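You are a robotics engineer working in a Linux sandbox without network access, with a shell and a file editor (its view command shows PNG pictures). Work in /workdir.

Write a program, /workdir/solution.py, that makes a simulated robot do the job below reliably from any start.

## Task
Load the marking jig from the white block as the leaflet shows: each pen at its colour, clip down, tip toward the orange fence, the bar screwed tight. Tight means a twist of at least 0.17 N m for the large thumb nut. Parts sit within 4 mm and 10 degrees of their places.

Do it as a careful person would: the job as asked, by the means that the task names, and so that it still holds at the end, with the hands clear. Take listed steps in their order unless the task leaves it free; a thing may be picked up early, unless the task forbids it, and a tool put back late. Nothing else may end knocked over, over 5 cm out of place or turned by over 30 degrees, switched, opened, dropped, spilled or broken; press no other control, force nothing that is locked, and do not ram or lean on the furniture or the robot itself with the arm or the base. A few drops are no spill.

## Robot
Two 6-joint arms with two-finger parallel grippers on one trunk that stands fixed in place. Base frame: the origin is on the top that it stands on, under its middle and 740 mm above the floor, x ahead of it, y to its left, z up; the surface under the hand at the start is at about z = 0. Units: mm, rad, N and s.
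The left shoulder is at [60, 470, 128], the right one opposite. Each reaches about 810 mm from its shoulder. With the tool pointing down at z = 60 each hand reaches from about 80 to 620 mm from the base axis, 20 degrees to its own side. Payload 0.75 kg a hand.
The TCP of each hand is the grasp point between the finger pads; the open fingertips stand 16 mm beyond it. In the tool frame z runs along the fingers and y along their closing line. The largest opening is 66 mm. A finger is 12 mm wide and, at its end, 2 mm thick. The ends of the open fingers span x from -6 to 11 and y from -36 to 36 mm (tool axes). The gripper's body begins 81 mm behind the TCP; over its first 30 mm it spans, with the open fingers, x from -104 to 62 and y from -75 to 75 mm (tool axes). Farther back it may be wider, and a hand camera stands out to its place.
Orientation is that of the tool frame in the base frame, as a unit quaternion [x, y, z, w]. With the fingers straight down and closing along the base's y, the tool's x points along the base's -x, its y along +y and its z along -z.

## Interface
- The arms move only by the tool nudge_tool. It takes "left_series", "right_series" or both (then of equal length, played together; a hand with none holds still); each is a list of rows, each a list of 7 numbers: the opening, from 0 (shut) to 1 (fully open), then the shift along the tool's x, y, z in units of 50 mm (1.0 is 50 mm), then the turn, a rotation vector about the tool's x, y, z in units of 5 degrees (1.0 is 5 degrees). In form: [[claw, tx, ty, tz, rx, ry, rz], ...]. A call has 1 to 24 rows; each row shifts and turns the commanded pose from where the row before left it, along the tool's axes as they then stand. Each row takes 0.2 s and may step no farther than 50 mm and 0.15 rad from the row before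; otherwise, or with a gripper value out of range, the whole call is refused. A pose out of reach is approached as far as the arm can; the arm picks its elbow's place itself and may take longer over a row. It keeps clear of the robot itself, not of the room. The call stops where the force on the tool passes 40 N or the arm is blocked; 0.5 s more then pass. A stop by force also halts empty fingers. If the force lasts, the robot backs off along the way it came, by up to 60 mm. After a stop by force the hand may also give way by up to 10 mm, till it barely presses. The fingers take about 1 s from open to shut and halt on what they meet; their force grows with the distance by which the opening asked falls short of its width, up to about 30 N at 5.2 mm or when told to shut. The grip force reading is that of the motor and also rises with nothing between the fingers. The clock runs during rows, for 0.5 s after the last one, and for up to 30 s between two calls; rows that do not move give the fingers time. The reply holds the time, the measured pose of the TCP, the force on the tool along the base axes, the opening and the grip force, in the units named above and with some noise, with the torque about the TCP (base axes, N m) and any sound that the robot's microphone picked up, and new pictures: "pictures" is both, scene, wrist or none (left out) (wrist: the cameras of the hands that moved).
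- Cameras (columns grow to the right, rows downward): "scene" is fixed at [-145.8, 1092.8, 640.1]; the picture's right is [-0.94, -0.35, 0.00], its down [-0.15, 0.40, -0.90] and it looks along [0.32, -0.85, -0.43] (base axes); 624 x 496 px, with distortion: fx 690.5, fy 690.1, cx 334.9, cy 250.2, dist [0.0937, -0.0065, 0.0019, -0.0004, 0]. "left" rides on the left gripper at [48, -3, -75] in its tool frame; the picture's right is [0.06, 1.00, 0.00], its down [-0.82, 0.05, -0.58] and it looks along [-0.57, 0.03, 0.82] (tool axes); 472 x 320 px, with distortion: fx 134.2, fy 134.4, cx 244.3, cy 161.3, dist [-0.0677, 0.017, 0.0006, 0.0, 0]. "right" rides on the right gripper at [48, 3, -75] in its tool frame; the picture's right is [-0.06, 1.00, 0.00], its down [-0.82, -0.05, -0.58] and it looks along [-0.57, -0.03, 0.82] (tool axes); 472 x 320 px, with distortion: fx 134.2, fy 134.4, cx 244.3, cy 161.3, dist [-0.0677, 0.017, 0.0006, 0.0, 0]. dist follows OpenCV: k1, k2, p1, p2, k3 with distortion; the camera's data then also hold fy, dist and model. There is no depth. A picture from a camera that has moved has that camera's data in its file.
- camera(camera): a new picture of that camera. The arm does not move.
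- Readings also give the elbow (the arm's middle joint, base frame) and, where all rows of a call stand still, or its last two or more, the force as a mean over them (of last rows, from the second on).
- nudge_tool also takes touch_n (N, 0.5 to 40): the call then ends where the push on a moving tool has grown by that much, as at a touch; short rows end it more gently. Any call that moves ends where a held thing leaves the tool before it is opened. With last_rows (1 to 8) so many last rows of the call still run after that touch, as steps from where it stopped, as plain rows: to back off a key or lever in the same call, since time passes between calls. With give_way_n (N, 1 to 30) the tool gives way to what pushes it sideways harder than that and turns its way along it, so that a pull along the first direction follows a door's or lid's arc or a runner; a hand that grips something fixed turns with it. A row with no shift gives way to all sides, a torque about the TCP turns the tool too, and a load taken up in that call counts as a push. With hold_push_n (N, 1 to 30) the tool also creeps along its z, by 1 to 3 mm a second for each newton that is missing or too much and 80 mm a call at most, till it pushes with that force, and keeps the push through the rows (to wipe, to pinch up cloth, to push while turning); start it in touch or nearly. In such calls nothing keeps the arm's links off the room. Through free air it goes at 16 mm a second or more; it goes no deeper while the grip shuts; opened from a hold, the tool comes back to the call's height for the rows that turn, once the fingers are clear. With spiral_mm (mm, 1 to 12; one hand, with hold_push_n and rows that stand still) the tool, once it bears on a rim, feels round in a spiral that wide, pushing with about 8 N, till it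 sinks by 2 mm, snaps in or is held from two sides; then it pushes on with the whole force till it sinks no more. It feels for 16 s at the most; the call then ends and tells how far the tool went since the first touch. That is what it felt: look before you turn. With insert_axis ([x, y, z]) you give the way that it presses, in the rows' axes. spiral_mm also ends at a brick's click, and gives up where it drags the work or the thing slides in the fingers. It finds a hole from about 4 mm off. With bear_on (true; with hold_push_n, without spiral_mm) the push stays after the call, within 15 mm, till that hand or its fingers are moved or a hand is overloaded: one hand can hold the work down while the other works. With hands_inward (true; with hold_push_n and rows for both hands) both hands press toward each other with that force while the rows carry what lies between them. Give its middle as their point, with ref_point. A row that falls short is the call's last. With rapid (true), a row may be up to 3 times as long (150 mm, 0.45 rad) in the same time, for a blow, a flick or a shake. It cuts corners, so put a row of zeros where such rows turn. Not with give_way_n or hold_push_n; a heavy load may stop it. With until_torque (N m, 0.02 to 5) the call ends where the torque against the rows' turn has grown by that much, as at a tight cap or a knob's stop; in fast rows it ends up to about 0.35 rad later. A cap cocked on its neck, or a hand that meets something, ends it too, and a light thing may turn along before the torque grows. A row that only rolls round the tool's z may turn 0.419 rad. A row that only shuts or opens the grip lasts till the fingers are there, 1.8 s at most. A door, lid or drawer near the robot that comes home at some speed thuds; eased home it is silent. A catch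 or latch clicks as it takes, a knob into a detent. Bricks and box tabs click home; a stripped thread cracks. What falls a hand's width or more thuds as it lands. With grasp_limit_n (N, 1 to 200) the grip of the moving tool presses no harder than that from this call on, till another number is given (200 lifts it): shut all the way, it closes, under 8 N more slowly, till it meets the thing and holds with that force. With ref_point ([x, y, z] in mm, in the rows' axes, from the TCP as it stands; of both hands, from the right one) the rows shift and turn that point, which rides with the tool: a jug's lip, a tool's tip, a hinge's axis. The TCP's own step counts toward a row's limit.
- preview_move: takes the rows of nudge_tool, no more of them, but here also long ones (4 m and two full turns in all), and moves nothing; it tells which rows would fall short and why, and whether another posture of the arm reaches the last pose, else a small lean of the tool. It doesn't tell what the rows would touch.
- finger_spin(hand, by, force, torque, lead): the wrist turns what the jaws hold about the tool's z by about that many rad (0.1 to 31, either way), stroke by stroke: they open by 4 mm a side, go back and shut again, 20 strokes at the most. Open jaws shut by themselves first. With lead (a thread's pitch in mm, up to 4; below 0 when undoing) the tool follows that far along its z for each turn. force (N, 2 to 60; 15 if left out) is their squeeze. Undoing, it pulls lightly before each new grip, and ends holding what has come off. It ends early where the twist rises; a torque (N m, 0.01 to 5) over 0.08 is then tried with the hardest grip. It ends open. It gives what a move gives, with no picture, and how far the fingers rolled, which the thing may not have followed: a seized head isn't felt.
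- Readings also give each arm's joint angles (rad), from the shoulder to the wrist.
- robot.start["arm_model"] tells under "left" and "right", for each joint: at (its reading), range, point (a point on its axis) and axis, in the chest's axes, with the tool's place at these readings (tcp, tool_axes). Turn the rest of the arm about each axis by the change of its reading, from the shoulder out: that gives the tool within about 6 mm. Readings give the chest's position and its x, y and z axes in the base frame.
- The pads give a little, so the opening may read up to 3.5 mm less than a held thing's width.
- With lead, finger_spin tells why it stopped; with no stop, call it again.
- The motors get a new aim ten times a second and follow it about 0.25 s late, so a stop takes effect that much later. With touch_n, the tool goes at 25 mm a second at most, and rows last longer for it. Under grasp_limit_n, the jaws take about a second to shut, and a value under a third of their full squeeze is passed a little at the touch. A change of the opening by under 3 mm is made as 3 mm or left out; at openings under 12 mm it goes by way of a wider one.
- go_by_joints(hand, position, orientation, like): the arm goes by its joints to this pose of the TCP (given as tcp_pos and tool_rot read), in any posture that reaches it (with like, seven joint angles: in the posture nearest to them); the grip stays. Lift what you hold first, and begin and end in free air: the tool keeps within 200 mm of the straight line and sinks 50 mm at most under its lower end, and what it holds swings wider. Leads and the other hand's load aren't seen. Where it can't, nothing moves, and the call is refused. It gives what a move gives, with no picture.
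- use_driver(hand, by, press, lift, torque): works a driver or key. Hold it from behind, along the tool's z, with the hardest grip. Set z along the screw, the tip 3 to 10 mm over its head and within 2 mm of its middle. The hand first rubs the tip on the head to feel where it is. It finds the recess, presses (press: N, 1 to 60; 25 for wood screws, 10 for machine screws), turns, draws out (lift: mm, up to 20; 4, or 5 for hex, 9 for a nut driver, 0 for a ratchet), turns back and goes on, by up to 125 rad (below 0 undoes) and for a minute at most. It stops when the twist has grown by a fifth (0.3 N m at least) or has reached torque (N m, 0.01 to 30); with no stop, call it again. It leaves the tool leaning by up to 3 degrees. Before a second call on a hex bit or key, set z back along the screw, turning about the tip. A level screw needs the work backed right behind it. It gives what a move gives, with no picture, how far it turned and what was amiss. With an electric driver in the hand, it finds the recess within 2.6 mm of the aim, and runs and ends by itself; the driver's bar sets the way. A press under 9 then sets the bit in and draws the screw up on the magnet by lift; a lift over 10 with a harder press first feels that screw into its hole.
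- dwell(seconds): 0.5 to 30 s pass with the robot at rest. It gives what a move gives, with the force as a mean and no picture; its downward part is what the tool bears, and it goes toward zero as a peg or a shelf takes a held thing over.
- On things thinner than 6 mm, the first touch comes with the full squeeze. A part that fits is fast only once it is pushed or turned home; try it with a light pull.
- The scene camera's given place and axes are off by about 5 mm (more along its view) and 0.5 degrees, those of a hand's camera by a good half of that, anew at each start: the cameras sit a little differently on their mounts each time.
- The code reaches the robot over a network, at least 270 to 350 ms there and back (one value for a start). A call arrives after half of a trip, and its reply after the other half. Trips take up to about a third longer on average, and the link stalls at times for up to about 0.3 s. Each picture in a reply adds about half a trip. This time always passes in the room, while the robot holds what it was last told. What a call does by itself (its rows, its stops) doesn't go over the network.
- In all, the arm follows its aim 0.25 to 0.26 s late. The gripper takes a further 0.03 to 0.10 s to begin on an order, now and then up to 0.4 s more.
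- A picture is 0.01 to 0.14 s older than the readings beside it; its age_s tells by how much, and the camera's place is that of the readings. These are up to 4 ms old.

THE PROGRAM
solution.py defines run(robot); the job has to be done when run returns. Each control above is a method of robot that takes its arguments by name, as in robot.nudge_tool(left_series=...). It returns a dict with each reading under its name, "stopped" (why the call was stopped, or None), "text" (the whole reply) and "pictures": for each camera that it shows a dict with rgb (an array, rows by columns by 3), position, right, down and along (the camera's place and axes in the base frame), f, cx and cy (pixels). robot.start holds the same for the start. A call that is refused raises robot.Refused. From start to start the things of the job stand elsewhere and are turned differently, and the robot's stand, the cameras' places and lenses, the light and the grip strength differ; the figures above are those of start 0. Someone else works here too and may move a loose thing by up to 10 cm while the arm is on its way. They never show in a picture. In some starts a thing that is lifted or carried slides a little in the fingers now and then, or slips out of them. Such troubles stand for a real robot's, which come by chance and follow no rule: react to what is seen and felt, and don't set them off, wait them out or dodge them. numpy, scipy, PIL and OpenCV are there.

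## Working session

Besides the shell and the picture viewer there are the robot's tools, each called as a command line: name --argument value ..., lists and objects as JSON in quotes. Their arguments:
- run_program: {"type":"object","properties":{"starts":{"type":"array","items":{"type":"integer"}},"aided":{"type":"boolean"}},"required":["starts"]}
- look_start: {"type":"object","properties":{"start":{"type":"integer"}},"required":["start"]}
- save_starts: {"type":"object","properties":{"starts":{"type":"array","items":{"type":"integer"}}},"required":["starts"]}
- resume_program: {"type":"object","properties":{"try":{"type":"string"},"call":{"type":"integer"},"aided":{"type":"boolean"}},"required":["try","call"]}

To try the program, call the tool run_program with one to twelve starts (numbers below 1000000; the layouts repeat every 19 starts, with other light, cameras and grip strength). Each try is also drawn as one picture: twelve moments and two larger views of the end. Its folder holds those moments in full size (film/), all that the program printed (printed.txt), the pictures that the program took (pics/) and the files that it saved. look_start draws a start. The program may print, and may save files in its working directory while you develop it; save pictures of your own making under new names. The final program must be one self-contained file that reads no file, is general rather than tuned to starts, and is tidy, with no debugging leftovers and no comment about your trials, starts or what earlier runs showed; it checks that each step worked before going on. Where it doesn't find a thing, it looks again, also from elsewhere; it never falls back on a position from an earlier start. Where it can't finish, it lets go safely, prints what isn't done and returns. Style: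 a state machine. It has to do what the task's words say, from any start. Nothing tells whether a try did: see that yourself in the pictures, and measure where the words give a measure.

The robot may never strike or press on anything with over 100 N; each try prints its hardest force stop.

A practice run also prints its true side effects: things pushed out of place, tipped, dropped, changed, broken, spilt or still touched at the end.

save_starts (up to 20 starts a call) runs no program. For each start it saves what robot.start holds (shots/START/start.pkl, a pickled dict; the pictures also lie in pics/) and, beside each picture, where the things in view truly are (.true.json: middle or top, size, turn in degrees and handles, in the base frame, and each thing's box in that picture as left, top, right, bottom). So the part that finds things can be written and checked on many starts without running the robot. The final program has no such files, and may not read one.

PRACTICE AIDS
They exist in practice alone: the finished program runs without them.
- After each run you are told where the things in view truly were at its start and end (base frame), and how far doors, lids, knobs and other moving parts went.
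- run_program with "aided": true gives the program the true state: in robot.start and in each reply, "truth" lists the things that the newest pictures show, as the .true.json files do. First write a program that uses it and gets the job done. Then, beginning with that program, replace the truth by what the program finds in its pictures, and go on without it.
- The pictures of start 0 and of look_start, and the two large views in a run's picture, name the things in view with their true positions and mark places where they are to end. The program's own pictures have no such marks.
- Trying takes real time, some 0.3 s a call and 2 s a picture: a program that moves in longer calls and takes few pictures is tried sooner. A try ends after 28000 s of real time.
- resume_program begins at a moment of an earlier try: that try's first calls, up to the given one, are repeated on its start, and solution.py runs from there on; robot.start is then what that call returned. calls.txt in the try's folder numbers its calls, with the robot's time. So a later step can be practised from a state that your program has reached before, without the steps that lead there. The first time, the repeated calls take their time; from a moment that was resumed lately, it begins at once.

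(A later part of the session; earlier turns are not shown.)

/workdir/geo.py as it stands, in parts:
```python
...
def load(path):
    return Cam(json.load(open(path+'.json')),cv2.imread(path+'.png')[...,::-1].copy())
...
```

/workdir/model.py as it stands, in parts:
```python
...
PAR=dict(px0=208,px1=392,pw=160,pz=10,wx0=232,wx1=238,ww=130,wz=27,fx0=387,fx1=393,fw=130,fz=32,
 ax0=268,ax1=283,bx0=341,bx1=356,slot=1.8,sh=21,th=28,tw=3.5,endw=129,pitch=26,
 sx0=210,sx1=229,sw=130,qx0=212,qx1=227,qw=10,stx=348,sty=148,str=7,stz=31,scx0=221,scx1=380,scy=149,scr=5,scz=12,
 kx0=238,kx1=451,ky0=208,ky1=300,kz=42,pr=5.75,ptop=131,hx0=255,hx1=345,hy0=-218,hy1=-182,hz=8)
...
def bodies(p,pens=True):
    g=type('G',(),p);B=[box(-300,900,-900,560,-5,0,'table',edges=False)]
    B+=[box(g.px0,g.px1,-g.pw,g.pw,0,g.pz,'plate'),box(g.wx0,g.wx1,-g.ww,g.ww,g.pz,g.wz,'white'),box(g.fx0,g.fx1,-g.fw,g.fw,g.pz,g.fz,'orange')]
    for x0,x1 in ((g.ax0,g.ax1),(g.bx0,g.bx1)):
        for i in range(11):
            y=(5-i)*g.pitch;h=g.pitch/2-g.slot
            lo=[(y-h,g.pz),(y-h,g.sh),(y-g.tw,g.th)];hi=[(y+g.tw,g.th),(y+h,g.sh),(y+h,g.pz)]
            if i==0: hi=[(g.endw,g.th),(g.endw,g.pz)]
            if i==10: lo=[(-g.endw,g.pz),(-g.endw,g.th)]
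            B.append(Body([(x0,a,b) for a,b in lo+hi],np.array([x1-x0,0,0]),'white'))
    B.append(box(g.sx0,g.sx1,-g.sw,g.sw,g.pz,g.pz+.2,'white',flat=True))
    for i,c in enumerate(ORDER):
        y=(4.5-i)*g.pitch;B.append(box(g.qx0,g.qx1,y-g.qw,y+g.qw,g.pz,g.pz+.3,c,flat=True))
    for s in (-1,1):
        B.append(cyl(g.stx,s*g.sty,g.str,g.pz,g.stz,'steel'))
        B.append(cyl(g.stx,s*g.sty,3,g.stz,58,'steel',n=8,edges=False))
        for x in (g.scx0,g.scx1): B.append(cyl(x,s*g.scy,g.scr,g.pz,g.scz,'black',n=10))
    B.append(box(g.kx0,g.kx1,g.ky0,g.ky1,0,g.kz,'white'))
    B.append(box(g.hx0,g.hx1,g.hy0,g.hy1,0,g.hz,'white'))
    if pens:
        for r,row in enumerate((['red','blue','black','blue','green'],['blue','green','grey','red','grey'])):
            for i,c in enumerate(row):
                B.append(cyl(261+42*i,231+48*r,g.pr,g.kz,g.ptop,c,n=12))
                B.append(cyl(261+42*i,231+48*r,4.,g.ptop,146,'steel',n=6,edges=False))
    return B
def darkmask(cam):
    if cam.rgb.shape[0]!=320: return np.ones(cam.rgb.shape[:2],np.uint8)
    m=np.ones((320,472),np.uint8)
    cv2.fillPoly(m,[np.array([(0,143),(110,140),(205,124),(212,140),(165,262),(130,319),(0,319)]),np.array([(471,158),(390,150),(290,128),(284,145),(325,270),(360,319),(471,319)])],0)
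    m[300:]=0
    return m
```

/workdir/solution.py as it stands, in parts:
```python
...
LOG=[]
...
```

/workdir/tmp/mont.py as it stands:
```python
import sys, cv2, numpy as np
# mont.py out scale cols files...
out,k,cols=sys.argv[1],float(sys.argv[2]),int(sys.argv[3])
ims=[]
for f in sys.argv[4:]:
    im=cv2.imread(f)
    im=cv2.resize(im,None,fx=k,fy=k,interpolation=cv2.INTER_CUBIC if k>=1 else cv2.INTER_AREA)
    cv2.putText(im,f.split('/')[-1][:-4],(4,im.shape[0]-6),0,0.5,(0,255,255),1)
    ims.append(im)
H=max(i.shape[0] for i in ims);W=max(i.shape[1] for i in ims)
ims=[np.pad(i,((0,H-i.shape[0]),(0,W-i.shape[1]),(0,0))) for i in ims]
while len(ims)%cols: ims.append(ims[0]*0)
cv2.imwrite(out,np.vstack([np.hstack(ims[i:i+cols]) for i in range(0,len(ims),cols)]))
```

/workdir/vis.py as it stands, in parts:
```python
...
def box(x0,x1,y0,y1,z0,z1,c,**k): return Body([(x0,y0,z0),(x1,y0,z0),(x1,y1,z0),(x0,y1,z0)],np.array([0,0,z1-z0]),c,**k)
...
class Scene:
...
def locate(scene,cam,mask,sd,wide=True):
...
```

```bash
cd /workdir; python3 - <<'E'
s=open('model.py').read()
i=s.index('PAR=');j=s.index('ORDER=')
s=s[:i]+"""PAR=dict(px0=209.7,px1=396.7,pw=159.5,pz=11.8,wx0=233.3,wx1=239.1,ww=130.5,wz=29.2,fx0=384.3,fx1=392.2,fw=130.5,fz=34,
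 ax0=269.2,ax1=283.2,bx0=341,bx1=353.1,slot=2.0,sh=22.1,th=29.1,tw=4.1,endw=130.9,pitch=26,
 sx0=211,sx1=229.5,sw=130.3,qx0=213.5,qx1=227,qw=9.8,stx=347.1,sty=147,str=6.8,stz=34,scx0=225.2,scx1=382.1,scy=148,scr=4.9,scz=14,
 kx0=235.1,kx1=455.2,ky0=209.8,ky1=300.1,kz=47.6,pr=5.7,ptop=134.7)
"""+s[j:]
s=s.replace("    B.append(box(g.hx0,g.hx1,g.hy0,g.hy1,0,g.hz,'white'))\n","")
open('model.py','w').write(s)
E
cat > kin.py <<'E'
import numpy as np
from scipy.spatial.transform import Rotation as Rot
PTS=np.array([[0,0,0],[0,0,0],[59.55,0,300],[59.55,0,500],[59.55,0,600],[59.55,0,705]],float)
TCP=np.array([59.5,0,799.8])
def fk(h,q,full=False):
    s=-1 if h=='left' else 1
    AX=np.array([[0,0,s],[0,1,0],[0,1,0],[0,0,s],[0,1,0],[0,0,s]],float)
    R=np.eye(3);t=np.array([60,-470*s,128.]);A=[];P=[]
    for a,p,x in zip(AX,PTS,q):
        A.append(R@a);P.append(R@p+t)
        Ri=Rot.from_rotvec(a*x).as_matrix();t=t+R@(p-Ri@p);R=R@Ri
    p=R@TCP+t
    if full:
        A=np.array(A);P=np.array(P)
        return p,R,np.vstack([np.cross(A,p-P).T,A.T]),P,A
    return p,R
def ik(h,p,R,q):
    q=np.array(q,float)
    for _ in range(30):
        a,b,J,_,_=fk(h,q,True);e=np.r_[p-a,Rot.from_matrix(R@b.T).as_rotvec()]
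        W=np.array([1,1,1,200,200,200.]);Jw=J*W[:,None]
        q+=np.linalg.solve(Jw.T@Jw+4*np.eye(6),Jw.T@(e*W))
    return q
JI=[0,1,3,4,5,6]
MASS=np.array([0,0.8,0.35,0.3,0.1,0.6])
def grav(h,q):
    p,R,J,P,A=fk(h,q,True)
    C=np.array([P[0],(P[1]+P[2])/2,(P[2]+P[3])/2,P[3],P[4],p+R@[-10,0,-110]])
    return np.array([A[i]@np.cross(C[i:]-P[i],np.outer(MASS[i:],[0,0,-9.81])).sum(0)/1000 for i in range(6)])
E
cat > tmp/c1.py <<'E'
import sys,time,glob; sys.path.insert(0,'.')
from model import *
from kin import *
from scipy.optimize import least_squares
np.set_printoptions(precision=2,suppress=True,linewidth=170)
sc=Scene(bodies(PAR));LOG=pickle.load(open('runs/003_start6/log.pkl','rb'))
D={'left':[],'right':[]}
for h,p,R,o in LOG:
    if h not in o['pictures'] or o[h+'_gripper_width']<60: continue
    c=Cam(o['pictures'][h]);c2,info=locate(sc,c,darkmask(c),(8,3))
    q=np.array(o[h+'_joint angles'])[JI];pf,Rf=fk(h,q)
    pm=np.array(o[h+'_tcp_pos']);Rm=Rot.from_quat(o[h+'_tool_rot']).as_matrix()
    print(h,round(info['good'],2),'fk',pf-pm,'mount',Rm.T@(c.p-pm),'sd',np.sqrt(np.diag(info['cov']))*[1,1,1,57,57,57])
    D[h].append((q,c,c2,ik(h,p,R,q)-q))
for h in D:
  for mode in (0,1):
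    def res(x):
        r=[]
        for q,c,c2,dq in D[h]:
            p0,R0=fk(h,q);p1,R1=fk(h,q+x[:6]+mode*x[12:18]*grav(h,q))
            cp=p1+R1@(R0.T@(c.p-p0)+x[6:9]);cR=R1@Rot.from_rotvec(x[9:12]).as_matrix()@R0.T@c.R
            r.append(np.r_[c2.p-cp,np.degrees(Rot.from_matrix(c2.R@cR.T).as_rotvec())*3])
        return np.r_[np.ravel(r),0.3*x/np.r_[[.04]*6,[2]*3,[.005]*3,[.01]*6]]
    x=least_squares(res,np.zeros(18)).x
    print(h,'dq deg',np.degrees(x[:6]),'mount',x[6:9],np.degrees(x[9:12]),'compl deg/Nm',np.degrees(x[12:]))
    if mode: print(np.c_[res(x)[:-18].reshape(-1,6)/[1,1,1,3,3,3],[d[3]*1000 for d in D[h]]])
    else: print(res(x)[:-18].reshape(-1,6).std(0))
E
python3 tmp/c1.py
```

```text
left 0.88 fk [ 0.16  0.01 -0.9 ] mount [ 47.85  -2.75 -74.47] sd [0.75 0.39 0.5  0.08 0.13 0.03]
left 0.78 fk [0.25 0.33 0.01] mount [ 48.29  -2.76 -74.28] sd [0.57 0.26 0.45 0.07 0.14 0.03]
left 0.85 fk [ 0.1  -0.35  0.13] mount [ 47.89  -2.65 -74.34] sd [0.25 0.18 0.28 0.05 0.07 0.02]
left 0.76 fk [-0.34 -0.04 -0.29] mount [ 48.19  -3.1  -74.31] sd [0.2  0.18 0.26 0.05 0.06 0.03]
left 0.77 fk [-0.17 -0.28  0.24] mount [ 48.19  -3.   -74.51] sd [0.26 0.2  0.31 0.06 0.08 0.03]
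left 0.8 fk [-0.2  -0.04 -0.3 ] mount [ 47.65  -3.11 -74.1 ] sd [0.42 0.24 0.35 0.06 0.1  0.03]
left 0.88 fk [-0.29 -0.23 -0.45] mount [ 47.2   -2.96 -74.02] sd [0.44 0.24 0.39 0.06 0.11 0.03]
left 0.91 fk [-0.2  -0.37 -0.34] mount [ 48.05  -2.65 -74.52] sd [0.3  0.32 0.11 0.06 0.06 0.02]
left 0.91 fk [0.14 0.27 0.41] mount [ 48.05  -2.61 -74.35] sd [0.26 0.18 0.08 0.04 0.07 0.02]
left 0.92 fk [0.13 0.16 0.12] mount [ 48.4   -2.71 -74.27] sd [0.15 0.08 0.04 0.02 0.06 0.02]
left 0.86 fk [-0.24 -0.21  0.15] mount [ 48.45  -2.92 -74.17] sd [0.1  0.08 0.04 0.03 0.04 0.01]
left 0.92 fk [ 0.08 -0.27  0.71] mount [ 48.15  -2.95 -74.52] sd [0.25 0.11 0.06 0.03 0.11 0.02]
left 0.88 fk [-0.45 -0.11 -0.61] mount [ 48.68  -2.66 -75.22] sd [0.05 0.06 0.07 0.02 0.04 0.01]
left 0.91 fk [ 0.19  0.13 -0.49] mount [ 48.8   -2.91 -74.89] sd [0.05 0.06 0.06 0.02 0.04 0.02]
left 0.9 fk [ 0.39  0.58 -0.54] mount [ 48.31  -3.34 -74.56] sd [0.12 0.11 0.07 0.05 0.05 0.02]
left 0.9 fk [-0.02 -0.14 -0.06] mount [ 47.6   -3.4  -74.43] sd [0.14 0.09 0.07 0.04 0.06 0.02]
right 0.91 fk [-0.14  0.23 -0.16] mount [ 48.11   2.71 -75.9 ] sd [0.59 0.29 0.26 0.06 0.12 0.03]
right 0.94 fk [ 0.2  -0.07  0.03] mount [ 48.01   2.42 -75.98] sd [0.3  0.16 0.13 0.04 0.09 0.02]
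right 0.91 fk [ 0.07  0.15 -0.33] mount [ 48.12   2.61 -75.91] sd [0.17 0.11 0.08 0.04 0.07 0.02]
right 0.9 fk [-0.05  0.23  0.05] mount [ 48.16   2.64 -75.84] sd [0.42 0.21 0.13 0.07 0.17 0.03]
right 0.77 fk [-0.03  0.25  0.33] mount [ 48.02   3.31 -75.85] sd [0.19 0.14 0.23 0.06 0.07 0.04]
right 0.84 fk [ 0.01 -0.28  0.62] mount [ 47.9    3.42 -75.96] sd [0.21 0.19 0.21 0.05 0.07 0.02]
right 0.89 fk [-0.47  0.16 -0.41] mount [ 47.9    2.29 -75.99] sd [0.37 0.16 0.09 0.04 0.14 0.02]
left dq deg [-0.94  0.28 -0.33  1.02  1.54 -2.58] mount [-1.83 -2.77 -2.56] [ 0.18 -0.29  0.03] compl deg/Nm [0. 0. 0. 0. 0. 0.]
[0.74 1.   0.78 0.5  0.34 0.26]
left dq deg [-0.94  0.49 -0.16  1.    1.57 -2.58] mount [-1.67 -2.71 -2.61] [ 0.23 -0.29  0.02] compl deg/Nm [ 0.   -0.03 -0.07 -0.07 -0.29  0.01]
[[  1.11   1.14  -0.55  -0.13   0.03  -0.14   6.61   2.58  13.62  -3.    -9.61   7.61]
 [  0.53   2.07  -1.19  -0.2   -0.14  -0.05   1.18 -24.56  14.43  -3.   -10.27   2.18]
 [  0.85   0.44   0.21   0.01  -0.03  -0.06  -6.39   9.04 -10.08  -3.    -7.36  -2.39]
 [  0.88  -0.82   0.67   0.11  -0.     0.03  -5.1    3.34  -6.83  -2.    -1.91  -3.1 ]
 [  1.44  -1.77   0.99   0.14   0.24   0.05  -4.56   7.71  -9.33  -2.    -1.79  -0.56]
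 [  0.38  -0.84   0.83   0.2   -0.19  -0.15  -2.95   2.39  -5.12  -0.69   0.94   1.59]
 [  0.16  -1.33   1.56   0.33  -0.23  -0.18  -3.07   2.28  -3.71  -0.09  -2.42   0.12]
 [ -0.24  -0.1    0.16  -0.02   0.12  -0.11  -4.3    6.66 -13.11  -0.     1.04  -2.3 ]
 [ -0.93  -0.56   0.38   0.04   0.03  -0.1    0.59  -6.12  10.97  -0.   -17.25   0.59]
 [ -0.56  -0.18   0.15   0.05  -0.04  -0.03  -5.3  -42.42  13.75   0.    -7.74  -5.3 ]
 [  0.07   0.34   0.06   0.04   0.21  -0.01   3.3  -38.84  12.74   0.    -9.31   3.3 ]
 [ -0.45  -0.79   0.07   0.03  -0.08  -0.04  -4.86   1.55  -6.78   2.    -0.17  -4.86]
 [  0.87   1.18  -0.78  -0.26   0.1   -0.16  -0.8  -36.99  13.05  -2.45  -2.18   2.56]
 [  1.02   1.23  -0.55  -0.25   0.11  -0.14  -0.8   -2.11  13.38  -1.26  -8.03  -0.  ]
 [ -0.39   1.03  -0.57  -0.16   0.22   0.05  -5.33 -43.2   -2.78   9.95  -4.07  -7.  ]
 [ -0.12   0.68  -0.49  -0.14  -0.08   0.13  -3.72 -44.94  17.8    5.26  -2.08  -3.53]]
right dq deg [ 2.05  0.54 -0.31 -4.91 -0.95  2.7 ] mount [-1.19 -1.22 -1.9 ] [0.03 0.34 0.05] compl deg/Nm [0. 0. 0. 0. 0. 0.]
[0.5  0.18 0.23 0.1  0.24 0.14]
right dq deg [ 2.05  0.66 -1.09 -4.92 -0.96  2.7 ] mount [-1.15 -1.25 -2.22] [0.02 0.32 0.05] compl deg/Nm [-0.   -0.01  0.27  0.02 -0.03 -0.  ]
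[[  -0.63    0.13   -0.06    0.03    0.01   -0.01    3.03   16.05  -13.82   -7.     -1.64    1.03]
 [  -0.59    0.15   -0.29    0.05   -0.12   -0.      6.48   13.87   -2.76   -5.     -3.52    3.48]
 [   0.64    0.24    0.08   -0.07    0.07    0.02    2.53    9.54   -5.18   -3.     -5.77    0.53]
 [   0.21   -0.23    0.15    0.01    0.08    0.05   -4.19   -7.71   -7.88   -5.      4.18   -1.19]
 [  -0.29    0.36    0.     -0.07   -0.06    0.05   -0.93  -21.08    2.28   -9.     -2.6     4.88]
 [   0.66    0.08   -0.05   -0.03    0.11   -0.04   14.48  397.92 -789.29   -5.    388.86  -19.31]
 [   0.1    -0.08    0.2    -0.04   -0.06   -0.09   10.6   -46.57   50.84   -5.    -26.81   -8.4 ]]
```

```bash
cd /workdir; cat kin.py > solution.py; cat >> solution.py <<'E'
import pickle
DOWN=np.array([[-1.,0,0],[0,1,0],[0,0,-1]])
def ori(yaw=0,pitch=0,spin=0):
    return Rot.from_euler('z',yaw,degrees=True).as_matrix()@Rot.from_euler('y',-pitch,degrees=True).as_matrix()@DOWN@Rot.from_euler('z',spin,degrees=True).as_matrix()
LOG=[]
class Arm:
    def __init__(s,robot,h):
        s.r=robot;s.h=h;s.last=robot.start
        s.q=np.array(robot.start[h+'_joint angles'])[JI];s.g=1.0
    def joints(s,q,pic=None,tag='',still=1,n=None,**k):
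        q=np.array(q,float)
        n=n or int(max(1,np.ceil(np.abs(q-s.q).sum()/0.13),np.ceil(np.abs(q-s.q)[:3].sum()*600/45)))
        rows=[];p,R=fk(s.h,s.q)
        for i in range(1,n+1):
            p2,R2=fk(s.h,s.q+(q-s.q)*i/n)
            rows.append([s.g,*(R.T@(p2-p)/50),*(Rot.from_matrix(R.T@R2).as_rotvec()/np.radians(5))]);p,R=p2,R2
        rows+=[[s.g,0,0,0,0,0,0]]*still
        rows=[[float(x) for x in r] for r in rows]
        while rows:
            kk=dict(k)
            if pic and len(rows)<=24: kk['pictures']=pic
            o=s.r.nudge_tool(**{s.h+'_series':rows[:24]},**kk);rows=rows[24:]
        s.q=q;s.last=o
        LOG.append((s.h,tag,q,o))
        return o
    def move(s,p,R,seed=None,**k):
        return s.joints(ik(s.h,np.array(p,float),R,s.q if seed is None else seed),**k)
def run(robot):
    L=Arm(robot,'left');Rr=Arm(robot,'right')
    Rr.move([250,-300,260],ori(0,-30))
    L.move([230,380,260],ori(0,-35))
    for g in (1,.75,.5,.3,.18,0,.5):
        for A in (L,Rr):
            A.g=g;A.joints(A.q,pic='wrist',tag='open',still=5)
    L.move([300,100,230],ori(0,0))
    for spin in (-60,-120,-180):
        L.move([320,0,160],ori(0,30,-spin))
    L.move([320,0,80],ori(0,30,180),pic='both')
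    q0=L.q.copy()
    for k in list(range(1,9))+list(range(7,-16,-1))+list(range(-14,1)):
        L.joints(q0+k*0.004*np.array([1,1,-1,1,1,1]),tag='step')
    for i in range(3):
        LOG.append(('left','dwell',L.q,robot.dwell(seconds=3)))
    for k in (-12,0,-12,0,-20,-12,-6,-3,0):
        L.joints(q0+k*0.004*np.array([1,1,-1,1,1,1]),tag='jump')
    print(robot.preview_move(left_series=[[0.5,0,0,1,0,0,0],[0.5,0,0,10,0,0,0]]))
    L.move([320,0,50],ori(0,30,180),pic='both')
    L.move([320,-117,60],Rot.from_euler('x',-15,degrees=True).as_matrix()@ori(0,30,180),pic='both')
    pickle.dump(LOG,open('log.pkl','wb'))
E
python3 - <<'E'
import sys; sys.path.insert(0,'/workdir')
from solution import *
q=np.array([.6,0,1.4,0,1.6,.6])
for p,R in [([300,100,230],ori())]+[([320,0,160],ori(0,30,s)) for s in (60,120,180)]+[([320,-117,60],Rot.from_euler('x',-15,degrees=True).as_matrix()@ori(0,30,180))]:
    q=ik('left',np.array(p,float),R,q);print(q.round(2),fk('left',q)[0])
E
```

```text
[1.   0.29 1.18 0.   1.68 1.  ] [300. 100. 230.]
[ 1.24  0.51  1.16 -0.51  1.33  0.28] [3.20000000e+02 1.42108547e-14 1.60000000e+02]
[ 1.24  0.51  1.16 -0.51  1.33 -0.76] [ 3.20000000e+02 -2.13162821e-14  1.60000000e+02]
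[ 1.24  0.51  1.16 -0.51  1.33 -1.81] [3.20000000e+02 2.05628829e-13 1.60000000e+02]
[ 1.28  0.88  0.85 -0.49  1.07 -1.62] [ 320. -117.   60.]
```

run_program --starts '[3]'

```text
start 3: the program ran to its end; ended at 153 s after 83 calls; force stops 0; side effects: none; picture: runs/004_start3/film.png
truly, at the start (base frame, mm): thick pen middle [301.0, 231.0, 76.0], turned 8.0 degrees; thick pen middle [259.0, 280.0, 76.0], turned -14.0 degrees; thick pen middle [385.0, 230.0, 76.0], turned 20.0 degrees; thick pen middle [385.0, 279.0, 76.0], turned 0.0 degrees; thick pen middle [259.0, 231.0, 76.0], turned -6.0 degrees; thick pen middle [301.0, 279.0, 76.0], turned 12.0 degrees; thick pen middle [427.0, 232.0, 76.0], turned -18.0 degrees; thick pen middle [343.0, 231.0, 76.0], turned 5.0 degrees; thick pen middle [427.0, 278.0, 76.0], turned 16.0 degrees; thick pen middle [343.0, 279.0, 76.0], turned -9.0 degrees; clamp bar middle [460.0, 0.0, 22.0], turned -90.0 degrees; large thumb nut middle [310.0, -217.0, 16.0], turned -152.0 degrees; large thumb nut middle [111.0, -116.0, 8.0], turned 168.0 degrees; pen grip middle [405.0, -445.0, 33.0], turned -70.0 degrees; ink refill middle [404.0, -386.0, 52.0], turned -90.0 degrees; pen grip middle [355.0, -445.0, 33.0], turned -90.0 degrees
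truly, at the end (base frame, mm): thick pen middle [301.0, 231.0, 76.0], turned 8.0 degrees; thick pen middle [259.0, 280.0, 76.0], turned -14.0 degrees; thick pen middle [385.0, 230.0, 76.0], turned 20.0 degrees; thick pen middle [385.0, 279.0, 76.0], turned 0.0 degrees; thick pen middle [259.0, 231.0, 76.0], turned -6.0 degrees; thick pen middle [301.0, 279.0, 76.0], turned 12.0 degrees; thick pen middle [427.0, 232.0, 76.0], turned -18.0 degrees; thick pen middle [343.0, 231.0, 76.0], turned 5.0 degrees; thick pen middle [427.0, 278.0, 76.0], turned 16.0 degrees; thick pen middle [343.0, 279.0, 76.0], turned -9.0 degrees; clamp bar middle [460.0, 0.0, 22.0], turned -90.0 degrees; large thumb nut middle [310.0, -217.0, 16.0], turned -152.0 degrees; large thumb nut middle [111.0, -116.0, 8.0], turned 168.0 degrees; ink refill middle [254.0, -386.0, 52.0], turned -90.0 degrees; ink refill middle [304.0, -386.0, 52.0], turned -90.0 degrees; ink refill middle [354.0, -386.0, 52.0], turned -90.0 degrees
{'stopped': None, 'text': 'left hand would fall short: row 2 (row 2: joint 2 at its end (1 is at the shoulder); short by 277.0 mm and 0.0 rad; no clear posture reaches the last pose from here)', 'left hand would fall short': 'row 2 (row 2: joint 2 at its end (1 is at the shoulder); short by 277.0 mm and 0.0 rad; no clear posture reaches the last pose from here)', 'pictures': {}}
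```

```bash
cd /workdir; cat > tmp/s1.py <<'E'
import sys; sys.path.insert(0,'.')
from kin import *
import pickle
np.set_printoptions(precision=1,suppress=True,linewidth=200)
LOG=pickle.load(open('runs/004_start3/log.pkl','rb'));q0=None
for h,tag,qc,o in LOG:
    if tag=='open': print(h,o[h+'_gripper_width'],o[h+'_grasp_force']);continue
    q=np.array(o[h+'_joint angles'])[JI]
    if tag=='step' and q0 is None: q0=prev
    p,R,J,_,_=fk(h,q,True)
    F=np.r_[o.get(h+'_mean force',o[h+'_ft_force']),np.array(o[h+'_torque'])*1000]
    print(tag,o['t'],'cmd',(qc-q0)*1000 if q0 is not None else '','q',(q-q0)*1000 if q0 is not None else '','e',(qc-q)*1000,'tau',(J.T@F/1000).round(2).tolist(),np.array(o[h+'_tcp_pos'])-fk(h,qc)[0])
    prev=qc
E
python3 tmp/s1.py; ls runs/004_start3/pics/*.png | tr '\n' ' '
```

```text
 4.2 cmd  q  e [ -1.6  -0.9 -10.8   8.8  10.   -0.3] tau [0.19, 0.55, 1.34, -0.22, 0.04, -0.0] [ 0.6 -0.6 -3.7]
 7.0 cmd  q  e [-7.7  7.6 13.1 -0.3  4.3 -6.7] tau [0.08, -0.49, -0.84, 0.17, -0.18, 0.04] [ 1.3 -2.   3.4]
left 66.0 0.0
right 66.0 0.0
left 49.9 0.1
right 49.9 0.0
left 33.0 0.0
right 33.0 0.0
left 20.0 0.1
right 20.0 0.1
left 12.1 0.1
right 12.1 0.1
left 0.0 26.0
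right 0.0 26.0
left 33.0 0.1
right 33.0 0.0
 48.9 cmd  q  e [-1.5  1.2 -4.7  2.  -6.9 -1.5] tau [0.08, 0.32, 2.36, 0.07, 1.94, -0.05] [-1.8  2.  -0.5]
 53.2 cmd  q  e [  1.5  -0.7   0.8   1.4 -10.7  -4.7] tau [-0.46, 0.3, 1.76, 0.22, 1.56, -0.0] [ 0.6  2.2 -0.2]
 56.1 cmd  q  e [-0.6 -5.6  3.6  7.5 -5.7 -5. ] tau [-0.24, -0.2, 0.16, -0.06, 0.25, -0.01] [ 0.9  0.2 -0.7]
 59.0 cmd  q  e [-1.6 -5.4  3.3  3.5 -5.5 -3.3] tau [0.37, -0.86, -0.24, 0.02, 0.24, 0.03] [-0.4 -0.4 -1.7]
 61.1 cmd  q  e [-1.6  8.3  0.9  5.8 -4.6  4.7] tau [0.39, -1.78, -1.38, -0.19, -0.18, 0.01] [ 0.  -0.2  5.1]
step 62.8 cmd [ 4.  4. -4.  4.  4.  4.] q [ 3.6  0.7  1.1 -7.8  4.6  9.3] e [ 0.4  3.3 -5.1 11.8 -0.6 -5.3] tau [-0.57, 0.2, 1.06, 0.16, 0.65, 0.03] [1.2 1.1 1.9]
step 64.0 cmd [ 8.  8. -8.  8.  8.  8.] q [ 5.6  1.7  1.1 -1.8  4.6 11.3] e [ 2.4  6.3 -9.1  9.8  3.4 -3.3] tau [-1.05, 0.59, 1.88, 0.1, 1.17, 0.01] [1.7 1.9 2. ]
step 65.3 cmd [ 12.  12. -12.  12.  12.  12.] q [ 8.6  7.7 -0.9  5.2  7.6 11.3] e [  3.4   4.3 -11.1   6.8   4.4   0.7] tau [-1.43, 0.61, 2.82, 0.17, 1.91, -0.02] [ 1.9  3.1 -0.5]
step 66.6 cmd [ 16.  16. -16.  16.  16.  16.] q [14.6 10.7 -2.9  5.2  9.6 14.3] e [  1.4   5.3 -13.1  10.8   6.4   1.7] tau [-1.22, 0.97, 2.96, 0.29, 1.84, -0.01] [ 1.8  2.6 -0.5]
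step 67.9 cmd [ 20.  20. -20.  20.  20.  20.] q [ 17.6  17.7 -12.9  12.2  21.6  16.3] e [ 2.4  2.3 -7.1  7.8 -1.6  3.7] tau [-1.58, 0.99, 3.08, 0.11, 1.97, -0.09] [ 2.   2.8 -0. ]
step 69.2 cmd [ 24.  24. -24.  24.  24.  24.] q [ 21.6  22.7 -17.9  12.2  25.6  21.3] e [ 2.4  1.3 -6.1 11.8 -1.6  2.7] tau [-0.9, 0.44, 2.48, 0.21, 1.75, -0.03] [ 2.7  2.2 -0.1]
step 70.4 cmd [ 28.  28. -28.  28.  28.  28.] q [ 24.6  29.7 -26.9  19.2  35.6  25.3] e [ 3.4 -1.7 -1.1  8.8 -7.6  2.7] tau [-0.78, -0.17, 0.83, -0.13, 0.9, -0.02] [ 2.7  2.6 -0. ]
step 71.7 cmd [ 32.  32. -32.  32.  32.  32.] q [ 29.6  29.7 -28.9  24.2  35.6  32.3] e [ 2.4  2.3 -3.1  7.8 -3.6 -0.3] tau [-0.98, 0.95, 2.41, 0.21, 1.45, -0.0] [1.9 2.2 0.2]
step 72.9 cmd [ 28.  28. -28.  28.  28.  28.] q [ 29.6  33.7 -30.9  24.2  37.6  26.3] e [-1.6 -5.7  2.9  3.8 -9.6  1.7] tau [-0.62, 1.02, 3.02, 0.56, 1.84, 0.03] [-0.3  1.3 -1.5]
step 74.2 cmd [ 24.  24. -24.  24.  24.  24.] q [ 28.6  33.7 -30.9  15.2  37.6  26.3] e [ -4.6  -9.7   6.9   8.8 -13.6  -2.3] tau [0.08, -0.83, -0.25, -0.05, 0.33, 0.03] [-0.4  0.7 -2. ]
step 75.5 cmd [ 20.  20. -20.  20.  20.  20.] q [ 22.6  33.7 -28.9  15.2  33.6  26.3] e [ -2.6 -13.7   8.9   4.8 -13.6  -6.3] tau [0.4, -0.69, -1.52, -0.21, -0.77, 0.03] [-0.3  0.7 -3.7]
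step 76.8 cmd [ 16.  16. -16.  16.  16.  16.] q [ 19.6  33.7 -17.9   8.2  19.6  19.3] e [ -3.6 -17.7   1.9   7.8  -3.6  -3.3] tau [0.74, -0.68, -2.03, -0.17, -1.2, 0.03] [-0.5  0.4 -7.9]
step 78.0 cmd [ 12.  12. -12.  12.  12.  12.] q [ 14.6  33.7 -17.9   8.2  19.6  14.3] e [ -2.6 -21.7   5.9   3.8  -7.6  -2.3] tau [0.4, -0.57, -1.04, -0.08, -0.5, 0.04] [-0.7  0.6 -9. ]
step 79.3 cmd [ 8.  8. -8.  8.  8.  8.] q [ 10.6  33.7 -14.9   6.2  12.6   9.3] e [ -2.6 -25.7   6.9   1.8  -4.6  -1.3] tau [0.91, -0.31, -2.02, -0.11, -1.37, 0.03] [ -0.9   0.1 -10.9]
step 80.6 cmd [ 4.  4. -4.  4.  4.  4.] q [  7.6  33.7 -12.9  -1.8  11.6   6.3] e [ -3.6 -29.7   8.9   5.8  -7.6  -2.3] tau [0.64, 0.18, -1.45, -0.05, -1.22, 0.01] [ -0.5  -0.  -11.7]
step 81.9 cmd [0. 0. 0. 0. 0. 0.] q [  3.6  31.7 -12.9  -1.8  11.6   0.3] e [ -3.6 -31.7  12.9   1.8 -11.6  -0.3] tau [0.91, -0.41, -1.52, -0.05, -1.04, 0.04] [ -0.9  -0.1 -13. ]
step 83.2 cmd [-4. -4.  4. -4. -4. -4.] q [ 0.6 31.7 -2.9 -8.8  0.6  0.3] e [ -4.6 -35.7   6.9   4.8  -4.6  -4.3] tau [1.49, 0.13, -2.42, -0.01, -1.92, 0.02] [ -1.4  -0.1 -16.3]
step 84.5 cmd [-8. -8.  8. -8. -8. -8.] q [-6.4 31.7  1.1 -8.8 -2.4 -4.7] e [ -1.6 -39.7   6.9   0.8  -5.6  -3.3] tau [0.98, -0.04, -2.51, -0.17, -1.86, 0.04] [ -1.2   1.1 -18.5]
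step 85.8 cmd [-12. -12.  12. -12. -12. -12.] q [-10.4  29.7   2.1 -10.8  -2.4 -14.7] e [ -1.6 -41.7   9.9  -1.2  -9.6   2.7] tau [1.02, 0.93, -1.53, 0.11, -1.61, 0.07] [ -0.8   0.9 -19.6]
step 87.0 cmd [-16. -16.  16. -16. -16. -16.] q [-12.4  29.7   2.1 -19.8  -2.4 -14.7] e [ -3.6 -45.7  13.9   3.8 -13.6  -1.3] tau [1.11, 0.58, -1.65, 0.07, -1.6, 0.02] [ -1.6   0.5 -19.6]
step 88.4 cmd [-20. -20.  20. -20. -20. -20.] q [-19.4  19.7  15.1 -19.8 -14.4 -21.7] e [ -0.6 -39.7   4.9  -0.2  -5.6   1.7] tau [1.02, 0.53, -1.73, -0.02, -1.56, 0.01] [ -0.7   0.8 -19. ]
step 89.7 cmd [-24. -24.  24. -24. -24. -24.] q [-20.4  17.7  15.1 -26.8 -16.4 -21.7] e [ -3.6 -41.7   8.9   2.8  -7.6  -2.3] tau [1.1, 0.78, -1.64, 0.04, -1.58, 0.01] [ -0.9   0.6 -19.3]
step 91.0 cmd [-28. -28.  28. -28. -28. -28.] q [-24.4  10.7  23.1 -34.8 -23.4 -23.7] e [ -3.6 -38.7   4.9   6.8  -4.6  -4.3] tau [1.56, -0.35, -2.91, -0.19, -2.04, 0.02] [ -1.4   0.5 -18.9]
step 92.3 cmd [-32. -32.  32. -32. -32. -32.] q [-29.4   7.7  23.1 -34.8 -23.4 -32.7] e [ -2.6 -39.7   8.9   2.8  -8.6   0.7] tau [1.2, 0.18, -2.42, -0.17, -1.91, 0.02] [ -0.7   0.8 -18.1]
step 93.6 cmd [-36. -36.  36. -36. -36. -36.] q [-32.4   1.7  32.1 -41.8 -32.4 -35.7] e [ -3.6 -37.7   3.9   5.8  -3.6  -0.3] tau [0.94, 0.1, -2.53, -0.24, -1.89, 0.04] [ -0.4   0.9 -19.1]
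step 94.8 cmd [-40. -40.  40. -40. -40. -40.] q [-36.4   0.7  34.1 -41.8 -32.4 -37.7] e [ -3.6 -40.7   5.9   1.8  -7.6  -2.3] tau [1.44, 0.11, -2.5, -0.11, -1.95, 0.03] [ -1.3   0.5 -18.6]
step 96.2 cmd [-44. -44.  44. -44. -44. -44.] q [-41.4  -3.3  34.1 -41.8 -32.4 -44.7] e [ -2.6 -40.7   9.9  -2.2 -11.6   0.7] tau [0.69, 0.29, -1.75, -0.18, -1.39, 0.0] [ -1.    0.9 -18.2]
step 97.5 cmd [-48. -48.  48. -48. -48. -48.] q [-46.4  -6.3  39.1 -48.8 -39.4 -49.7] e [ -1.6 -41.7   8.9   0.8  -8.6   1.7] tau [1.06, 0.67, -1.61, 0.02, -1.49, 0.05] [ -0.6   0.5 -18.7]
step 98.7 cmd [-52. -52.  52. -52. -52. -52.] q [-50.4 -13.3  44.1 -54.8 -46.4 -53.7] e [ -1.6 -38.7   7.9   2.8  -5.6   1.7] tau [1.42, -0.21, -2.67, -0.12, -1.9, 0.06] [ -0.7   0.3 -18. ]
step 100.0 cmd [-56. -56.  56. -56. -56. -56.] q [-53.4 -13.3  44.1 -54.8 -48.4 -56.7] e [ -2.6 -42.7  11.9  -1.2  -7.6   0.7] tau [1.52, 0.57, -2.0, 0.01, -1.73, 0.04] [ -0.7   0.1 -19. ]
step 101.3 cmd [-60. -60.  60. -60. -60. -60.] q [-57.4 -18.3  50.1 -61.8 -55.4 -60.7] e [ -2.6 -41.7   9.9   1.8  -4.6   0.7] tau [1.25, -0.36, -2.77, -0.23, -1.89, 0.05] [ -1.1  -0.6 -18.4]
step 102.6 cmd [-56. -56.  56. -56. -56. -56.] q [-57.4 -20.3  51.1 -61.8 -55.4 -60.7] e [  1.4 -35.7   4.9   5.8  -0.6   4.7] tau [0.4, 0.9, -0.26, 0.16, -0.73, 0.0] [  1.2   0.8 -16.7]
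step 103.9 cmd [-52. -52.  52. -52. -52. -52.] q [-52.4 -20.3  51.1 -62.8 -53.4 -46.7] e [  0.4 -31.7   0.9  10.8   1.4  -5.3] tau [0.37, 1.36, 0.18, 0.14, -0.63, -0.04] [  1.3   1.1 -15.2]
step 105.2 cmd [-48. -48.  48. -48. -48. -48.] q [-50.4 -20.3  51.1 -55.8 -49.4 -46.7] e [  2.4 -27.7  -3.1   7.8   1.4  -1.3] tau [0.08, 1.28, 1.33, 0.34, 0.29, -0.03] [  1.6   2.2 -14.1]
step 106.5 cmd [-44. -44.  44. -44. -44. -44.] q [-46.4 -22.3  50.1 -50.8 -48.4 -46.7] e [  2.4 -21.7  -6.1   6.8   4.4   2.7] tau [-0.63, 1.53, 1.68, 0.24, 0.49, -0.01] [  1.6   2.7 -13. ]
step 107.7 cmd [-40. -40.  40. -40. -40. -40.] q [-41.4 -22.3  50.1 -50.8 -48.4 -41.7] e [  1.4 -17.7 -10.1  10.8   8.4   1.7] tau [-0.54, 0.67, 0.77, 0.01, 0.19, -0.01] [  1.5   2.4 -11.4]
step 109.0 cmd [-36. -36.  36. -36. -36. -36.] q [-36.4 -22.3  41.1 -47.8 -30.4 -37.7] e [  0.4 -13.7  -5.1  11.8  -5.6   1.7] tau [-0.88, 1.07, 2.21, 0.27, 1.13, -0.02] [ 0.9  3.1 -7.9]
step 110.3 cmd [-32. -32.  32. -32. -32. -32.] q [-36.4 -22.3  39.1 -40.8 -28.4 -37.7] e [ 4.4 -9.7 -7.1  8.8 -3.6  5.7] tau [-1.41, 0.86, 2.28, 0.15, 1.41, 0.02] [ 2.1  3.8 -6.4]
step 111.5 cmd [-28. -28.  28. -28. -28. -28.] q [-29.4 -22.3  36.1 -40.8 -27.4 -25.7] e [ 1.4 -5.7 -8.1 12.8 -0.6 -2.3] tau [-0.8, 1.43, 2.81, 0.43, 1.44, -0.04] [ 0.9  2.9 -4.6]
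step 112.8 cmd [-24. -24.  24. -24. -24. -24.] q [-26.4 -22.3  29.1 -33.8 -21.4 -25.7] e [ 2.4 -1.7 -5.1  9.8 -2.6  1.7] tau [-1.18, 0.14, 2.42, 0.06, 1.82, -0.09] [ 2.   2.6 -1.4]
step 114.1 cmd [-20. -20.  20. -20. -20. -20.] q [-20.4 -20.3  25.1 -33.8 -20.4 -21.7] e [ 0.4  0.3 -5.1 13.8  0.4  1.7] tau [-0.47, 0.65, 2.61, 0.42, 1.59, -0.04] [ 2.1  1.8 -0.7]
step 115.4 cmd [-16. -16.  16. -16. -16. -16.] q [-17.4 -13.3  15.1 -24.8  -7.4 -18.7] e [ 1.4 -2.7  0.9  8.8 -8.6  2.7] tau [-0.98, 0.65, 1.84, 0.1, 1.22, -0.03] [ 1.9  2.1 -0.5]
step 116.7 cmd [-12. -12.  12. -12. -12. -12.] q [-13.4 -13.3  15.1 -22.8  -7.4 -13.7] e [ 1.4  1.3 -3.1 10.8 -4.6  1.7] tau [-0.7, 0.22, 1.37, 0.03, 1.0, -0.04] [2.  1.9 0.8]
step 118.0 cmd [-8. -8.  8. -8. -8. -8.] q [-10.4  -8.3  13.1 -17.8  -6.4 -11.7] e [ 2.4  0.3 -5.1  9.8 -1.6  3.7] tau [-1.03, 0.65, 2.79, 0.29, 1.78, -0.03] [ 1.7  2.2 -0.9]
step 119.3 cmd [-4. -4.  4. -4. -4. -4.] q [ -5.4  -6.3  11.1 -15.8  -6.4   0.3] e [ 1.4  2.3 -7.1 11.8  2.4 -4.3] tau [-0.98, 0.26, 1.78, 0.02, 1.23, -0.06] [ 1.4  2.  -0.2]
step 120.6 cmd [0. 0. 0. 0. 0. 0.] q [-1.4 -1.3  9.1 -8.8 -2.4  2.3] e [ 1.4  1.3 -9.1  8.8  2.4 -2.3] tau [-1.83, 0.72, 2.69, 0.02, 1.77, -0.02] [ 1.4  2.2 -0.7]
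dwell 124.4 cmd [0. 0. 0. 0. 0. 0.] q [-1.4 -1.3  6.1 -8.8 -1.4  2.3] e [ 1.4  1.3 -6.1  8.8  1.4 -2.3] tau [-0.95, 0.38, 2.18, 0.24, 1.49, 0.02] [ 1.4  1.7 -0.5]
dwell 128.3 cmd [0. 0. 0. 0. 0. 0.] q [ 0.6  0.7  2.1 -8.8 -1.4  2.3] e [-0.6 -0.7 -2.1  8.8  1.4 -2.3] tau [-0.64, 0.22, 1.57, 0.14, 1.07, -0.03] [ 1.2  1.2 -0.5]
dwell 132.2 cmd [0. 0. 0. 0. 0. 0.] q [ 0.6  1.7  2.1 -8.8  0.6  2.3] e [-0.6 -1.7 -2.1  8.8 -0.6 -2.3] tau [-0.43, 0.05, 1.15, 0.07, 0.82, -0.04] [ 0.9  0.7 -0.4]
jump 133.9 cmd [-48. -48.  48. -48. -48. -48.] q [-45.4  -5.3  37.1 -52.8 -41.4 -41.7] e [ -2.6 -42.7  10.9   4.8  -6.6  -6.3] tau [0.98, -0.25, -2.92, -0.34, -2.02, 0.02] [ -0.9  -0.7 -19.4]
jump 135.6 cmd [0. 0. 0. 0. 0. 0.] q [-1.4  3.7 -2.9 -5.8  5.6 -4.7] e [ 1.4 -3.7  2.9  5.8 -5.6  4.7] tau [-0.65, 1.24, 3.09, 0.51, 1.75, 0.01] [ 1.4  0.9 -0.6]
jump 137.2 cmd [-48. -48.  48. -48. -48. -48.] q [-43.4  -6.3  37.1 -52.8 -34.4 -42.7] e [ -4.6 -41.7  10.9   4.8 -13.6  -5.3] tau [1.16, 0.35, -2.31, -0.09, -1.88, 0.04] [ -1.9   0.  -18.2]
jump 138.9 cmd [0. 0. 0. 0. 0. 0.] q [ -1.4  -1.3   9.1 -12.8  -2.4  -2.7] e [ 1.4  1.3 -9.1 12.8  2.4  2.7] tau [-1.19, 0.27, 2.53, 0.19, 1.79, -0.01] [ 1.7  2.5 -1. ]
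jump 140.9 cmd [-80. -80.  80. -80. -80. -80.] q [-78.4 -41.3  74.1 -82.8 -74.4 -74.7] e [ -1.6 -38.7   5.9   2.8  -5.6  -5.3] tau [1.05, 0.36, -2.33, -0.19, -1.87, 0.03] [ -0.9   0.1 -18.1]
jump 142.4 cmd [-48. -48.  48. -48. -48. -48.] q [-50.4 -43.3  50.1 -52.8 -44.4 -58.7] e [ 2.4 -4.7 -2.1  4.8 -3.6 10.7] tau [-0.73, 0.47, 1.98, 0.21, 1.25, -0.04] [ 1.9  2.4 -2.7]
jump 143.9 cmd [-24. -24.  24. -24. -24. -24.] q [-26.4 -27.3  32.1 -31.8 -25.4 -27.7] e [ 2.4  3.3 -8.1  7.8  1.4  3.7] tau [-1.13, 0.44, 2.5, 0.19, 1.67, -0.04] [1.5 2.6 0.2]
jump 145.1 cmd [-12. -12.  12. -12. -12. -12.] q [-13.4 -15.3  23.1 -26.8 -13.4 -13.7] e [  1.4   3.3 -11.1  14.8   1.4   1.7] tau [-1.12, 0.75, 2.81, 0.3, 1.77, -0.02] [ 2.3  3.3 -0.3]
jump 146.4 cmd [0. 0. 0. 0. 0. 0.] q [ -3.4  -5.3  13.1 -10.8  -2.4  -2.7] e [  3.4   5.3 -13.1  10.8   2.4   2.7] tau [-1.41, 1.27, 3.28, 0.31, 1.96, -0.03] [ 2.4  3.6 -0.4]
 148.3 cmd [ -0.   38.1  39.5 -21.3 -65.7  46.5] q [ -3.4  31.7  37.1 -27.8 -58.4  44.3] e [ 3.4  6.4  2.4  6.5 -7.2  2.2] tau [0.05, -1.42, -0.9, -0.21, 0.05, 0.02] [2.6 0.9 4.8]
 152.2 cmd [  41.2  308.5 -476.4   56.5  -60.3   66.2] q [  40.6  309.7 -473.9   48.2  -49.4   63.3] e [  0.6  -1.3  -2.5   8.3 -10.9   2.8] tau [-2.03, 0.54, 2.84, -0.13, 2.71, -0.02] [ 1.2  3.1 -1.7]
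runs/004_start3/pics/000_left.png runs/004_start3/pics/000_right.png runs/004_start3/pics/000_scene.png runs/004_start3/pics/004_left.png runs/004_start3/pics/005_right.png runs/004_start3/pics/006_left.png runs/004_start3/pics/008_right.png runs/004_start3/pics/009_left.png runs/004_start3/pics/010_right.png runs/004_start3/pics/012_left.png runs/004_start3/pics/013_right.png runs/004_start3/pics/015_left.png runs/004_start3/pics/016_right.png runs/004_start3/pics/017_left.png runs/004_start3/pics/019_right.png runs/004_start3/pics/020_left.png runs/004_start3/pics/022_right.png runs/004_start3/pics/031_left.png runs/004_start3/pics/031_scene.png runs/004_start3/pics/104_left.png runs/004_start3/pics/104_scene.png runs/004_start3/pics/105_left.png runs/004_start3/pics/105_scene.png 
```

```bash
cd /workdir; P=runs/004_start3/pics; python3 tmp/mont.py tmp/a.png 1.3 3 $P/{004,009,012,015,017}_left.png $P/016_right.png $P/{031,104,105}_left.png
```

```text
(no output)
```

View /workdir/tmp/a.png

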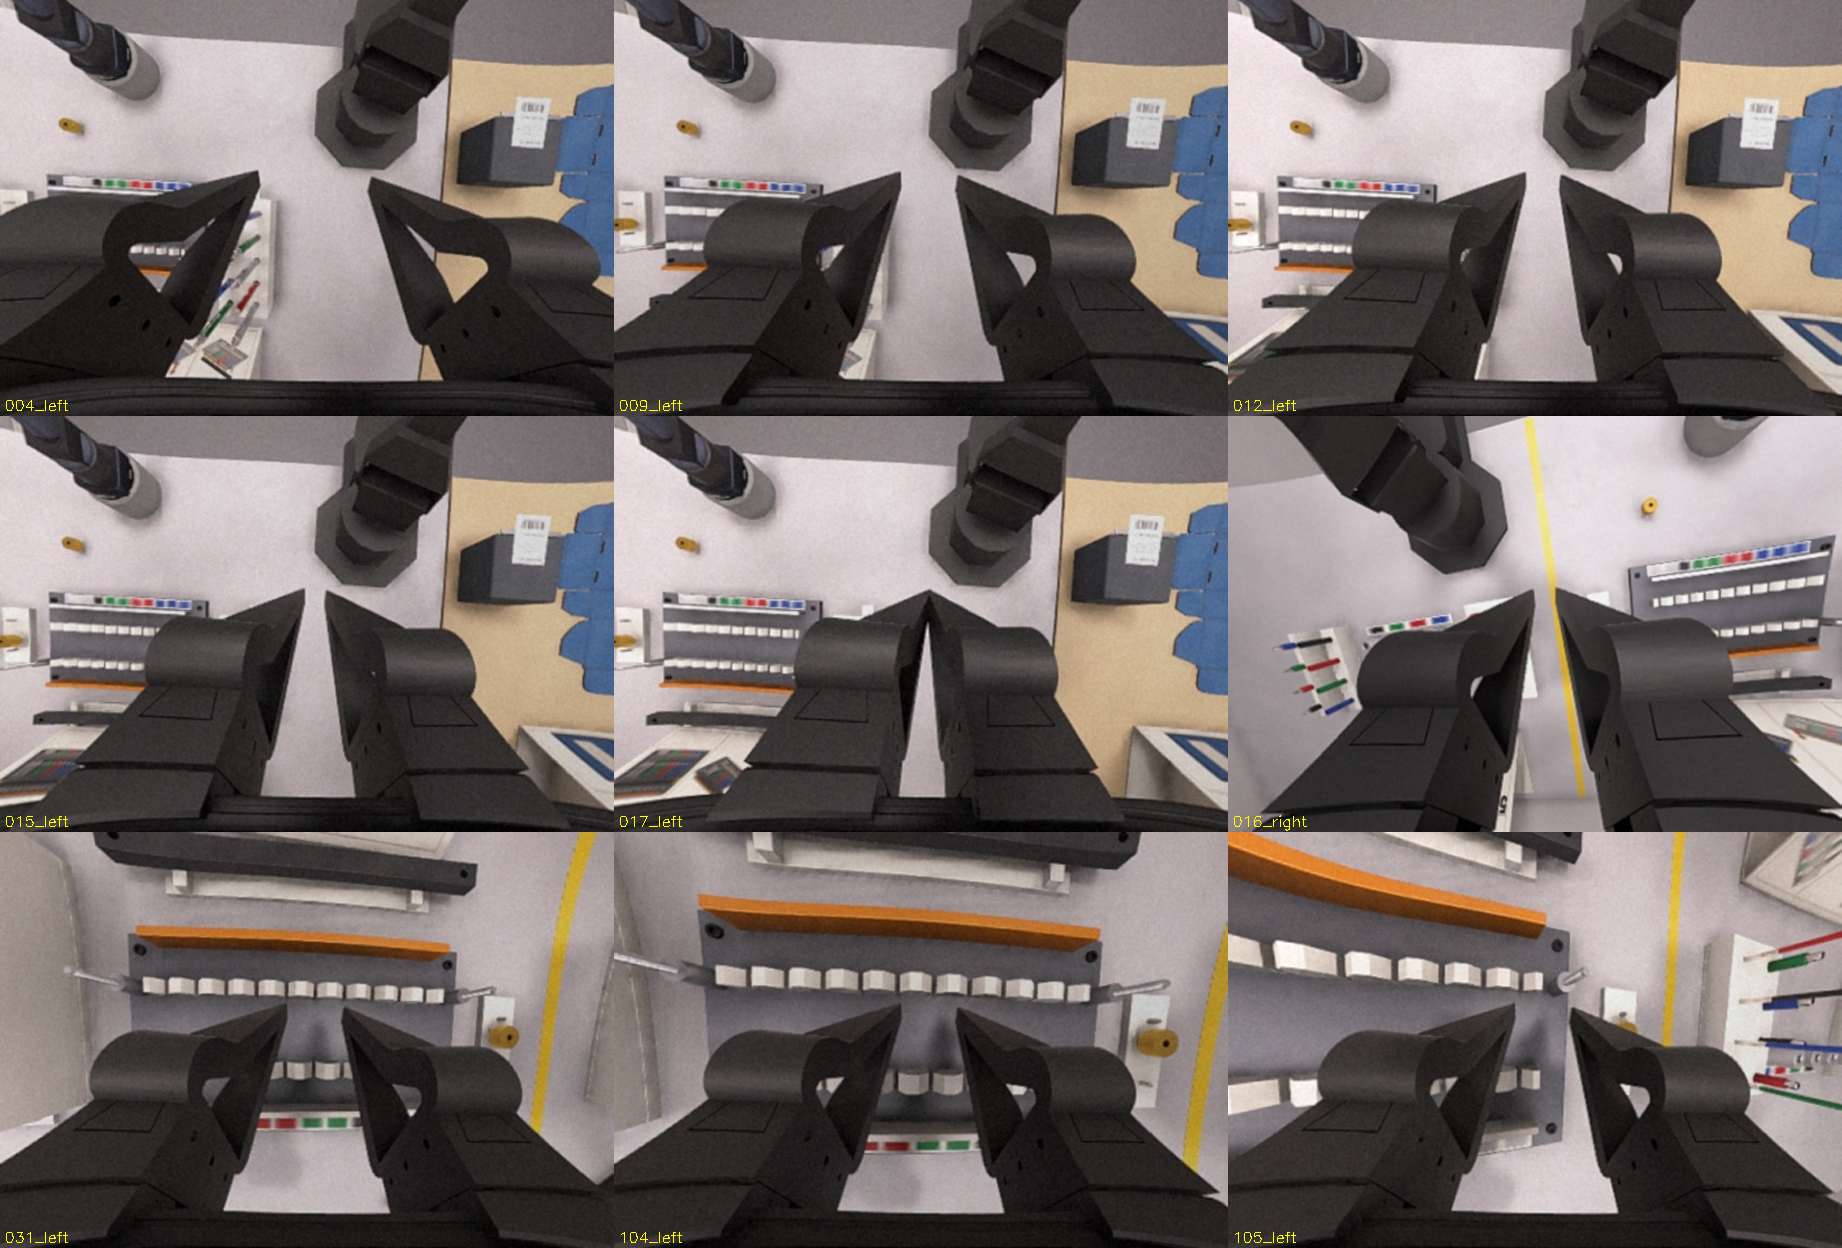

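```bash
cd /workdir; python3 - <<'E'
import cv2,numpy as np
P='runs/004_start3/pics/'
o=[]
for n in ('009_left','015_left'):
    im=cv2.imread(P+n+'.png')[120:320,230:472]
    im=(255*(im/255.)**0.6).astype(np.uint8)
    im=cv2.resize(im,None,fx=4,fy=4,interpolation=cv2.INTER_CUBIC)
    for x in range(230,472,10):
        for y in range(120,320,10): cv2.circle(im,((x-230)*4+2,(y-120)*4+2),2 if x%50==0 and y%50==0 else 1,(0,0,255),-1)
    o.append(im)
cv2.imwrite('tmp/a.png',np.hstack(o))
E
```

```text
(no output)
```

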